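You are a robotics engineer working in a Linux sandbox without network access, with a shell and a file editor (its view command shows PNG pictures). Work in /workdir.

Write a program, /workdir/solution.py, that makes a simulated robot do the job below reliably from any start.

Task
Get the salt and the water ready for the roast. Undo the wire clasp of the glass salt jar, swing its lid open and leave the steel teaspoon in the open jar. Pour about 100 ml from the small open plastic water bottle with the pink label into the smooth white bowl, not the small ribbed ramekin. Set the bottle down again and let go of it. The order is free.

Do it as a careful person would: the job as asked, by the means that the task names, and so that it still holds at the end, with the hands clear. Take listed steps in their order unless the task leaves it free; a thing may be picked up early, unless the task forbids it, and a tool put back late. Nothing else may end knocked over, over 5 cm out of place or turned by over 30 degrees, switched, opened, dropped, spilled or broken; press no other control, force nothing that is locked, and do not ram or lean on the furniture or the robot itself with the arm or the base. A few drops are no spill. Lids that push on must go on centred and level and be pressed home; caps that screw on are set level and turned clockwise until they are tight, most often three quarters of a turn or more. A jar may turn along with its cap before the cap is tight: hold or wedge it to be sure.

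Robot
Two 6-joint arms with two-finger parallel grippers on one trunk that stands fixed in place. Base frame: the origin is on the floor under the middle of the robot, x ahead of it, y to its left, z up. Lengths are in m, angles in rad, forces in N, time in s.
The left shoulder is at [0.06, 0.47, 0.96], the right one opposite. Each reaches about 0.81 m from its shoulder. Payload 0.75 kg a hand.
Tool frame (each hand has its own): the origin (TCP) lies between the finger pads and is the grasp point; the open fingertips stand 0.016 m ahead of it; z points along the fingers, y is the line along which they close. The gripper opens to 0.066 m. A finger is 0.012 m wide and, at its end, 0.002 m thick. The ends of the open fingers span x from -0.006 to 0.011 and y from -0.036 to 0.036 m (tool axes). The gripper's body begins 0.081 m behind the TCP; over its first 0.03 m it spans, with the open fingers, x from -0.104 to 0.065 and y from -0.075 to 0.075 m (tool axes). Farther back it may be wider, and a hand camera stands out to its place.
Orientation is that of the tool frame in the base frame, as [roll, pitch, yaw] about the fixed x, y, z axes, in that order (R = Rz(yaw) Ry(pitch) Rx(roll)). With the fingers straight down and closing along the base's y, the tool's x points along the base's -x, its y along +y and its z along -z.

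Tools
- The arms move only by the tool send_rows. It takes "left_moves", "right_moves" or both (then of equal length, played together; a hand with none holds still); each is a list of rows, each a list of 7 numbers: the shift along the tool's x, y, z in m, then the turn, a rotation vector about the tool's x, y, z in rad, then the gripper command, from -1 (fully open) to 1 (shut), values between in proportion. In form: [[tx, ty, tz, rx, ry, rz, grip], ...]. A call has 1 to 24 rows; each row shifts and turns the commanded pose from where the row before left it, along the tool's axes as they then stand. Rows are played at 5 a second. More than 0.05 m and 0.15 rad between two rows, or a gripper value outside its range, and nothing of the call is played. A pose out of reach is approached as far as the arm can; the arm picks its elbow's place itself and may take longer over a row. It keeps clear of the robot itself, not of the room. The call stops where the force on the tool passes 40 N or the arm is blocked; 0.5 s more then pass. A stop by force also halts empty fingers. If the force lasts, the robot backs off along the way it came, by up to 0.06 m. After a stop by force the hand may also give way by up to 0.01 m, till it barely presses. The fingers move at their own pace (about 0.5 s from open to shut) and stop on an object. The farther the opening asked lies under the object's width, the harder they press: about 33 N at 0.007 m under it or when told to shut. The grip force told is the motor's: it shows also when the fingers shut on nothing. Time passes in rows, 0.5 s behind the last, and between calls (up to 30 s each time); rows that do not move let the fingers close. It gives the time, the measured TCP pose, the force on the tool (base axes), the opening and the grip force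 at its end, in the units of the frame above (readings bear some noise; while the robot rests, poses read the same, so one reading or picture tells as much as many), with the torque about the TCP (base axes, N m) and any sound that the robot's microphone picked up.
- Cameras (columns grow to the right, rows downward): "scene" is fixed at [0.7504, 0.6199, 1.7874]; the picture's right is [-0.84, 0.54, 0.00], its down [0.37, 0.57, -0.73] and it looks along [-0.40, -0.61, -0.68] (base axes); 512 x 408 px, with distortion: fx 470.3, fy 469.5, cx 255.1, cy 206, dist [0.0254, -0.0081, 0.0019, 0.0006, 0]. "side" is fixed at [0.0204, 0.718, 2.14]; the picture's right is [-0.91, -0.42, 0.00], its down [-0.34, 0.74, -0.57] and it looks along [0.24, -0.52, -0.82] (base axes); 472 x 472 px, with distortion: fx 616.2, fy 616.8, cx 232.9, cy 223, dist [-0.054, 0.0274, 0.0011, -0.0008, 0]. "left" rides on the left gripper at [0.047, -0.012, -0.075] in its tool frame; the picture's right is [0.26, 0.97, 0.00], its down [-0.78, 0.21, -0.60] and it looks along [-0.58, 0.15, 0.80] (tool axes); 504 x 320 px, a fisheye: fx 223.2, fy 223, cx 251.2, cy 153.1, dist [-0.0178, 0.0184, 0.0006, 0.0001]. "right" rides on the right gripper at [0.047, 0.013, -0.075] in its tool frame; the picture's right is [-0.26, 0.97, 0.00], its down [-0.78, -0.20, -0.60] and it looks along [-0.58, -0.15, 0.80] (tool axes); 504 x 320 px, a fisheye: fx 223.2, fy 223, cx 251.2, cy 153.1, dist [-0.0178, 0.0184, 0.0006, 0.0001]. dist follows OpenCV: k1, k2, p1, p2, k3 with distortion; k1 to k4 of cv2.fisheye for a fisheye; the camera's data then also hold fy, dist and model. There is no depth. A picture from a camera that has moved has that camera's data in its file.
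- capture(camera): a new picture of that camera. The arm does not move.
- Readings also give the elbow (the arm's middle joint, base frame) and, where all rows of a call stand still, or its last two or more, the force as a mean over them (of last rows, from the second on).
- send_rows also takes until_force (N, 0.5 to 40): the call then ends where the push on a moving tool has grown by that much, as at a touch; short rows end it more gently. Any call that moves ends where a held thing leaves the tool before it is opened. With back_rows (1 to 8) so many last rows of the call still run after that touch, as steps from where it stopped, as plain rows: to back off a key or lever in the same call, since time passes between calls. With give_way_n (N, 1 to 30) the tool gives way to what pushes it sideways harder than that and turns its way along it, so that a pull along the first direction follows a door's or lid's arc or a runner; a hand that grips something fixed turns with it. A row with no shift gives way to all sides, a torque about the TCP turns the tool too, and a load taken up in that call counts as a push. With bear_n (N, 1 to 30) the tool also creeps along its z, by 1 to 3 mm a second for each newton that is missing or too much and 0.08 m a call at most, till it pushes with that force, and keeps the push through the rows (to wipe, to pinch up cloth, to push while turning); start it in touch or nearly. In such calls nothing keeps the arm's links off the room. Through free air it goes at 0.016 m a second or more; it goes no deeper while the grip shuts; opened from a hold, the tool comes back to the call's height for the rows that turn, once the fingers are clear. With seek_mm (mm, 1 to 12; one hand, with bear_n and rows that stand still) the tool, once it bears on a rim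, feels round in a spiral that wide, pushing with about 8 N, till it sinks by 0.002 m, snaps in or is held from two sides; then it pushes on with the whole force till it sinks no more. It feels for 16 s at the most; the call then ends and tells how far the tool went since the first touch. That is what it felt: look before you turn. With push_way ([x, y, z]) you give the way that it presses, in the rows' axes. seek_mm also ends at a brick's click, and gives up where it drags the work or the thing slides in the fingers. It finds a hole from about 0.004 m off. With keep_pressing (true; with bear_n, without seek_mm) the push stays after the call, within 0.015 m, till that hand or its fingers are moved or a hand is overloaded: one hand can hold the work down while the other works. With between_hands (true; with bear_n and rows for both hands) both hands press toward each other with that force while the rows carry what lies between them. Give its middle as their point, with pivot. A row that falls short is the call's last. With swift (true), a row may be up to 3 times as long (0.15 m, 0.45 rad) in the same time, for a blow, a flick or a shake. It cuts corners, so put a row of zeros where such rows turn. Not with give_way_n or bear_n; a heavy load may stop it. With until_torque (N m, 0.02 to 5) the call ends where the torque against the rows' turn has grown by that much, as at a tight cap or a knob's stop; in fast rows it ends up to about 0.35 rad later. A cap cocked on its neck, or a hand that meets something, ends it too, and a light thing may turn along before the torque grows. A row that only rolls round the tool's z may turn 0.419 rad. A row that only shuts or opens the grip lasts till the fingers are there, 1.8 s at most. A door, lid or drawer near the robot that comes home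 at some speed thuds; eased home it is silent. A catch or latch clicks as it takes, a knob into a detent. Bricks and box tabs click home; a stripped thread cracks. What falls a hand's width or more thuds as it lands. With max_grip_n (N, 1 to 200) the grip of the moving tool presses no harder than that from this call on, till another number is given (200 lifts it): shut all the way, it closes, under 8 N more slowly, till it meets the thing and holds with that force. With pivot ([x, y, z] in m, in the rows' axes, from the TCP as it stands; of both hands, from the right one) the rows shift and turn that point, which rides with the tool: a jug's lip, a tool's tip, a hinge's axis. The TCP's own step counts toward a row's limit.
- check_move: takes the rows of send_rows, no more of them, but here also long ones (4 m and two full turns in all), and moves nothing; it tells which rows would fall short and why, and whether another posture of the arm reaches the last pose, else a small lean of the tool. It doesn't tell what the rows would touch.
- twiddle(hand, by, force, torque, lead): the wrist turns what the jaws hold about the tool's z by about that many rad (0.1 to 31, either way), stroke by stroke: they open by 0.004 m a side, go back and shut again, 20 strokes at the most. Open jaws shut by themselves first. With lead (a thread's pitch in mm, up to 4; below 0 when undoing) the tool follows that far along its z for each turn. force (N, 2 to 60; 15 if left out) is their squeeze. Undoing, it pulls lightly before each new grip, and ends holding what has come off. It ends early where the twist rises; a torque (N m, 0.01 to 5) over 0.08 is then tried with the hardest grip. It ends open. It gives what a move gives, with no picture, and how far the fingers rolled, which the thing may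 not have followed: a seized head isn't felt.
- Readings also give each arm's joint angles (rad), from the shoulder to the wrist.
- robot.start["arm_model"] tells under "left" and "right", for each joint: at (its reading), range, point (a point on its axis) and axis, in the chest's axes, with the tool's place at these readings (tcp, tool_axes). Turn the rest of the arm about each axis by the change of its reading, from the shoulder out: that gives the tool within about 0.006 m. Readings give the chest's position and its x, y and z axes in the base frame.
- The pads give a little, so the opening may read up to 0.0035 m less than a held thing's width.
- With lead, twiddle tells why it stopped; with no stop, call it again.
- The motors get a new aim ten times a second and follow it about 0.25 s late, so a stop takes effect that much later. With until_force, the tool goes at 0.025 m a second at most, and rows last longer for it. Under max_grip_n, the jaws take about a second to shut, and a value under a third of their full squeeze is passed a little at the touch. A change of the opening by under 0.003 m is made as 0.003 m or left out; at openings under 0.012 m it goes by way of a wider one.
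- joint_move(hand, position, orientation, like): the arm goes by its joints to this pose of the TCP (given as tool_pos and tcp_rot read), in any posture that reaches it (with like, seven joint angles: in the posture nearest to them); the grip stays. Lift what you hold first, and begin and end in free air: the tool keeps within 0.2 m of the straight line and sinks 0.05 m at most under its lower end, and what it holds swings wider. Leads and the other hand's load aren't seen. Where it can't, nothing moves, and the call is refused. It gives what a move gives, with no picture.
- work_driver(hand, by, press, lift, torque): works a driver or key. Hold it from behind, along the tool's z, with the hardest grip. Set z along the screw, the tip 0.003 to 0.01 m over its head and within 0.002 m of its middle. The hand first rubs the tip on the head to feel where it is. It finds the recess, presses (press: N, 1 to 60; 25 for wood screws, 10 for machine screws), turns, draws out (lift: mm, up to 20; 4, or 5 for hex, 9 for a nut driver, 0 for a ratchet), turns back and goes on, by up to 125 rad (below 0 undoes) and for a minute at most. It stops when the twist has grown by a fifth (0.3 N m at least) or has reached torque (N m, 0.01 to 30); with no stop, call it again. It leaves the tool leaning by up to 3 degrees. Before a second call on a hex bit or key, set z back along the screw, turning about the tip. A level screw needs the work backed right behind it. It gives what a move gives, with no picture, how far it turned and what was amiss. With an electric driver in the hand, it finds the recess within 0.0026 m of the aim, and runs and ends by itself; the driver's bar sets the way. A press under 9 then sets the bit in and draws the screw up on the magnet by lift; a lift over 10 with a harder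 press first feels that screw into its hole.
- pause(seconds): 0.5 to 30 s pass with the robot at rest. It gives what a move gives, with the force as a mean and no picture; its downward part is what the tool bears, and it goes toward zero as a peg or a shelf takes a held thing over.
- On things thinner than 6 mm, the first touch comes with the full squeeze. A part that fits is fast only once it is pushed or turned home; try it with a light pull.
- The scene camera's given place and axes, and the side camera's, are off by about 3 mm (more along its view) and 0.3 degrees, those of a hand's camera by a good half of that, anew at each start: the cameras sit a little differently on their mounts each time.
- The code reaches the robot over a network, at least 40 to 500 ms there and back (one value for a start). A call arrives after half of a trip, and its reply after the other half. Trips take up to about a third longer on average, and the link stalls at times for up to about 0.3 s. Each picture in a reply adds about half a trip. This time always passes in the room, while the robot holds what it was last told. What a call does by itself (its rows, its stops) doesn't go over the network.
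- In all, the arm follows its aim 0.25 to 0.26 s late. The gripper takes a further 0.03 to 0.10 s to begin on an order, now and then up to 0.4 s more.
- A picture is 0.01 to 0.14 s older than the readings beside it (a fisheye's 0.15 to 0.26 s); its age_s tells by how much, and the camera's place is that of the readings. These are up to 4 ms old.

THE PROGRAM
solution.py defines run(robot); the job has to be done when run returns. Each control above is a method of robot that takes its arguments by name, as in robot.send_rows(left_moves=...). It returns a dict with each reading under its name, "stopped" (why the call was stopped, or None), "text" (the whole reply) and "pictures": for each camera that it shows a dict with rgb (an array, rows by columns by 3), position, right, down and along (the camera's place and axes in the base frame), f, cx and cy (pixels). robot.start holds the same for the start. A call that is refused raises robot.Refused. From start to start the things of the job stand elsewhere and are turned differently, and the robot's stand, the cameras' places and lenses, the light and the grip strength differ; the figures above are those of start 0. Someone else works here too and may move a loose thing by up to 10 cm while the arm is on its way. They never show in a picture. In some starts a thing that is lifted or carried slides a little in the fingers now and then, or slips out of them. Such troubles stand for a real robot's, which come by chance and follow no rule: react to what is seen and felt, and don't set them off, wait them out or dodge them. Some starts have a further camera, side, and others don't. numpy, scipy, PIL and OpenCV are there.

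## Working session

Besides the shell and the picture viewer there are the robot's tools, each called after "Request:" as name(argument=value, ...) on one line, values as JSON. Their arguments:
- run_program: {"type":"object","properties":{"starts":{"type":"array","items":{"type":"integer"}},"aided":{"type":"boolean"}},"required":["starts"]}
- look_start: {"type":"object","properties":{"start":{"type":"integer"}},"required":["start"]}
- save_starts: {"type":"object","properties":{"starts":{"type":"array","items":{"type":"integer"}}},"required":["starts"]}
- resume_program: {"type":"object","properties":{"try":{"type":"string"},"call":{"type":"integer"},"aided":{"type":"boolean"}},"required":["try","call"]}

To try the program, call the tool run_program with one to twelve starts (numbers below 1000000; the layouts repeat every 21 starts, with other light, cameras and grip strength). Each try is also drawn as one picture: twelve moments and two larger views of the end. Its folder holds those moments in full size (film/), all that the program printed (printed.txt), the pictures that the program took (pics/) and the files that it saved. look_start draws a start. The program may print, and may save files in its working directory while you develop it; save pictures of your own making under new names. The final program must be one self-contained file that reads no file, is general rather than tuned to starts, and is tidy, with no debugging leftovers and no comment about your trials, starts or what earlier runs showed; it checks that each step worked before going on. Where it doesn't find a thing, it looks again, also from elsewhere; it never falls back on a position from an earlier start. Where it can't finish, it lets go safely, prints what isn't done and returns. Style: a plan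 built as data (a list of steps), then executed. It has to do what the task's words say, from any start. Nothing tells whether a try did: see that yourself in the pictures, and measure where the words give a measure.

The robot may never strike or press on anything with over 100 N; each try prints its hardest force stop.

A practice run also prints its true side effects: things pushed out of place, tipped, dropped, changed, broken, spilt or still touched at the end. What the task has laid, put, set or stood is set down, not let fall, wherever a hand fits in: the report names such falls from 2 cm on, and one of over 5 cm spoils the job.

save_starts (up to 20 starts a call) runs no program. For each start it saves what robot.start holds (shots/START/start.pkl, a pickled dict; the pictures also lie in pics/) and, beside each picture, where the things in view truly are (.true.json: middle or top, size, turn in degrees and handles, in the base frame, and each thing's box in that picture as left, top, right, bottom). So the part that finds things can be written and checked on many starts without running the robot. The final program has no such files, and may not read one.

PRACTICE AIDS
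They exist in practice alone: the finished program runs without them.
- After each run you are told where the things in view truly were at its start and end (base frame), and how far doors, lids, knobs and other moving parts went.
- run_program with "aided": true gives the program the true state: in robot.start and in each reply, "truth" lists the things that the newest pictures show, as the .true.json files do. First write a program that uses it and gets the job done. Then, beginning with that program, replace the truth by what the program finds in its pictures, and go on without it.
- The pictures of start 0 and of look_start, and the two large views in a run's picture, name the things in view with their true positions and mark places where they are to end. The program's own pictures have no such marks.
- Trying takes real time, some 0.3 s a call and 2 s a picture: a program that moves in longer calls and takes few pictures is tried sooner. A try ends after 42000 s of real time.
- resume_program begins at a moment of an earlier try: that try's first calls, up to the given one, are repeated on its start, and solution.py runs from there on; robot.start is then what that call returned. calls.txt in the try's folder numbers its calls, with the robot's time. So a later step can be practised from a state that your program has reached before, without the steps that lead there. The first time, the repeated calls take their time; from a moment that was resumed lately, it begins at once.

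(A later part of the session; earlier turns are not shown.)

```bash
cd /workdir; diff final_038.py solution.py | cut -c1-170 | head -260; tail -70 solution.py | cut -c1-160
```

```text
515d514
<     return np.median(np.abs(misses(x)))
1552a1552
>         self.doubted = {}  # where things did not show from the hand that was to work on them
1669a1670,1677
>     def confirm(self, name, clear):
>         """Go on only if a thing shows clearly in its place, or has been found there again since it was in doubt."""
>         spot, doubted = self.places[name][:2], self.doubted.pop(name, np.inf)
>         if not clear and np.linalg.norm(spot - doubted) > 0.012:
>             self.doubted[name] = spot
>             raise Trouble(f"the {name} does not show where it was seen")
>         return clear
> 
2044,2045c2052
<     if score < 0.3:
<         raise Trouble("the jar is no longer where it was seen")
---
>     job.confirm("jar", score > 0.3)
2071,2072c2078
<     if score < 0.13:
<         raise Trouble("the jar is no longer where it was seen")
---
>     job.confirm("jar", score > 0.13)
2183a2190,2197
> def plan_lay(job):
>     """Where the held spoon is best laid down: where it came from, or as near there as the hand has room."""
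>     was = job.places["spoon"]
>     spots = [(cost + 3 * np.linalg.norm(spot[:2] - was[:2]) + 0.2 * abs(wrap(spot[3] - was[3])), spot)
>              for cost, spot in [(0.0, was), *spoon_spots(job)]]
>     return cheapest(spots, lambda spot: judge_pinch(job.room, job.arm.side, spot, job.pinch))
> 
> 
2192c2206
<     if job.arm.read("finger_gap") < ROLLED_GAP and job.retakes < 2:
---
>     if job.arm.read("finger_gap") < ROLLED_GAP and job.retakes < 2 and plan_lay(job).path:
2204,2207c2218,2220
<     if score < 0.25:
<         raise Trouble("the spoon is no longer where it was seen")
<     job.put("spoon", spoon)
<     _, (p, axes), raised = pinch_poses(spoon, *plan.how)
---
>     if job.confirm("spoon", score > 0.18):
>         job.put("spoon", spoon)
>     _, (p, axes), raised = pinch_poses(job.places["spoon"], *plan.how)
2236a2250,2254
> def put_spoon_down(job):
>     if job.load == "spoon":
>         lay_spoon(job, need(plan_lay(job), "lay the spoon down").how)
> 
> 
2242,2243c2260
<     if views and fit_open_jar(views, job.places["jar"], 0.008)[1] < 0.2:
<         raise Trouble("the jar is no longer where it was seen")
---
>     job.confirm("jar", not views or fit_open_jar(views, job.places["jar"], 0.008)[1] > 0.2)
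2276,2277c2293
<     if job.load == "spoon":
<         lay_spoon(job, job.places["spoon"])
---
>     put_spoon_down(job)
2306,2307c2322
<     if job.load == "spoon":
<         lay_spoon(job, job.places["spoon"])
---
>     put_spoon_down(job)
2315c2330
<     Step("push the clasp down", clear_clasp, 2, undo_clasp),
---
>     Step("push the clasp down", clear_clasp, 3, undo_clasp),
        take_spoon(job, then_laying(job.room, helper, spot))
        lay_spoon(job, spot)
    job.use(side)
    if job.studied != side:
        study_jar(job)
    take_spoon(job, then_standing(job.room, side, job.jar))
    lower_spoon(job)
    job.room.things["spoon"] = posts(job.places["jar"], 0.06, job.places["jar"][2] + 0.025)
    if not spoon_in_jar(job):
        if spoon_beside_jar(job):
            del job.room.things["spoon"]
            raise Trouble("the spoon lies beside the jar")
        print("The spoon was let go in the jar and is not on the counter, but it does not show clearly.")


# ---------------------------------------------------------------- the plan

def clear_hands(job):
    set_bottle_down(job)
    put_spoon_down(job)
    job.park()


Step = collections.namedtuple("Step", "name do tries needs")
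PLAN = [
    Step("look round the counter", look_round, 2, None),
    Step("undo the clasp", undo_clasp, 8, look_round),
    Step("push the clasp down", clear_clasp, 3, undo_clasp),
    Step("pour 100 ml of water into the white bowl", pour_water, 6, look_round),
    Step("set the bottle down", set_bottle_down, 3, look_round),
    Step("swing the lid open", open_lid, 4, set_bottle_down),
    Step("leave the teaspoon in the jar", stand_spoon, 7, open_lid),
    Step("take the hands away", clear_hands, 3, None),
]


def recover(job):
    """After trouble: know what the hand still holds, and draw it back."""
    arm, job.studied = job.arm, None
    if job.load == "bottle" and arm.read("finger_gap") < 0.02:
        job.load = None
    if job.load == "spoon" and arm.read("finger_gap") < SPOON_GAPS[0]:
        job.load, job.dropped = None, True
        job.put("spoon", np.r_[arm.pose()[0][:2], job.places["spoon"][2:]])
    if job.load is None:
        arm.set_grip(OPEN if arm.read("finger_gap") > 0.04 else min(arm.grip, opening(SPOON_GAP)))
    job.back_off()


def carry_out(job, step):
    """Try a step till it has worked. Returns whether it has."""
    for _ in range(step.tries):
        try:
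            step.do(job)
            return True
        except (Trouble, job.robot.Refused) as trouble:
            print(f"Trying to {step.name}: {trouble}.")
            recover(job)
            if isinstance(trouble, Missing):
                break
    return False


def run(robot):
    job, done = Job(robot), {None}
    for step in PLAN:
        if step.needs in done and carry_out(job, step):
            done.add(step.do)
        else:
            print(f"Not done: {step.name}.")
```

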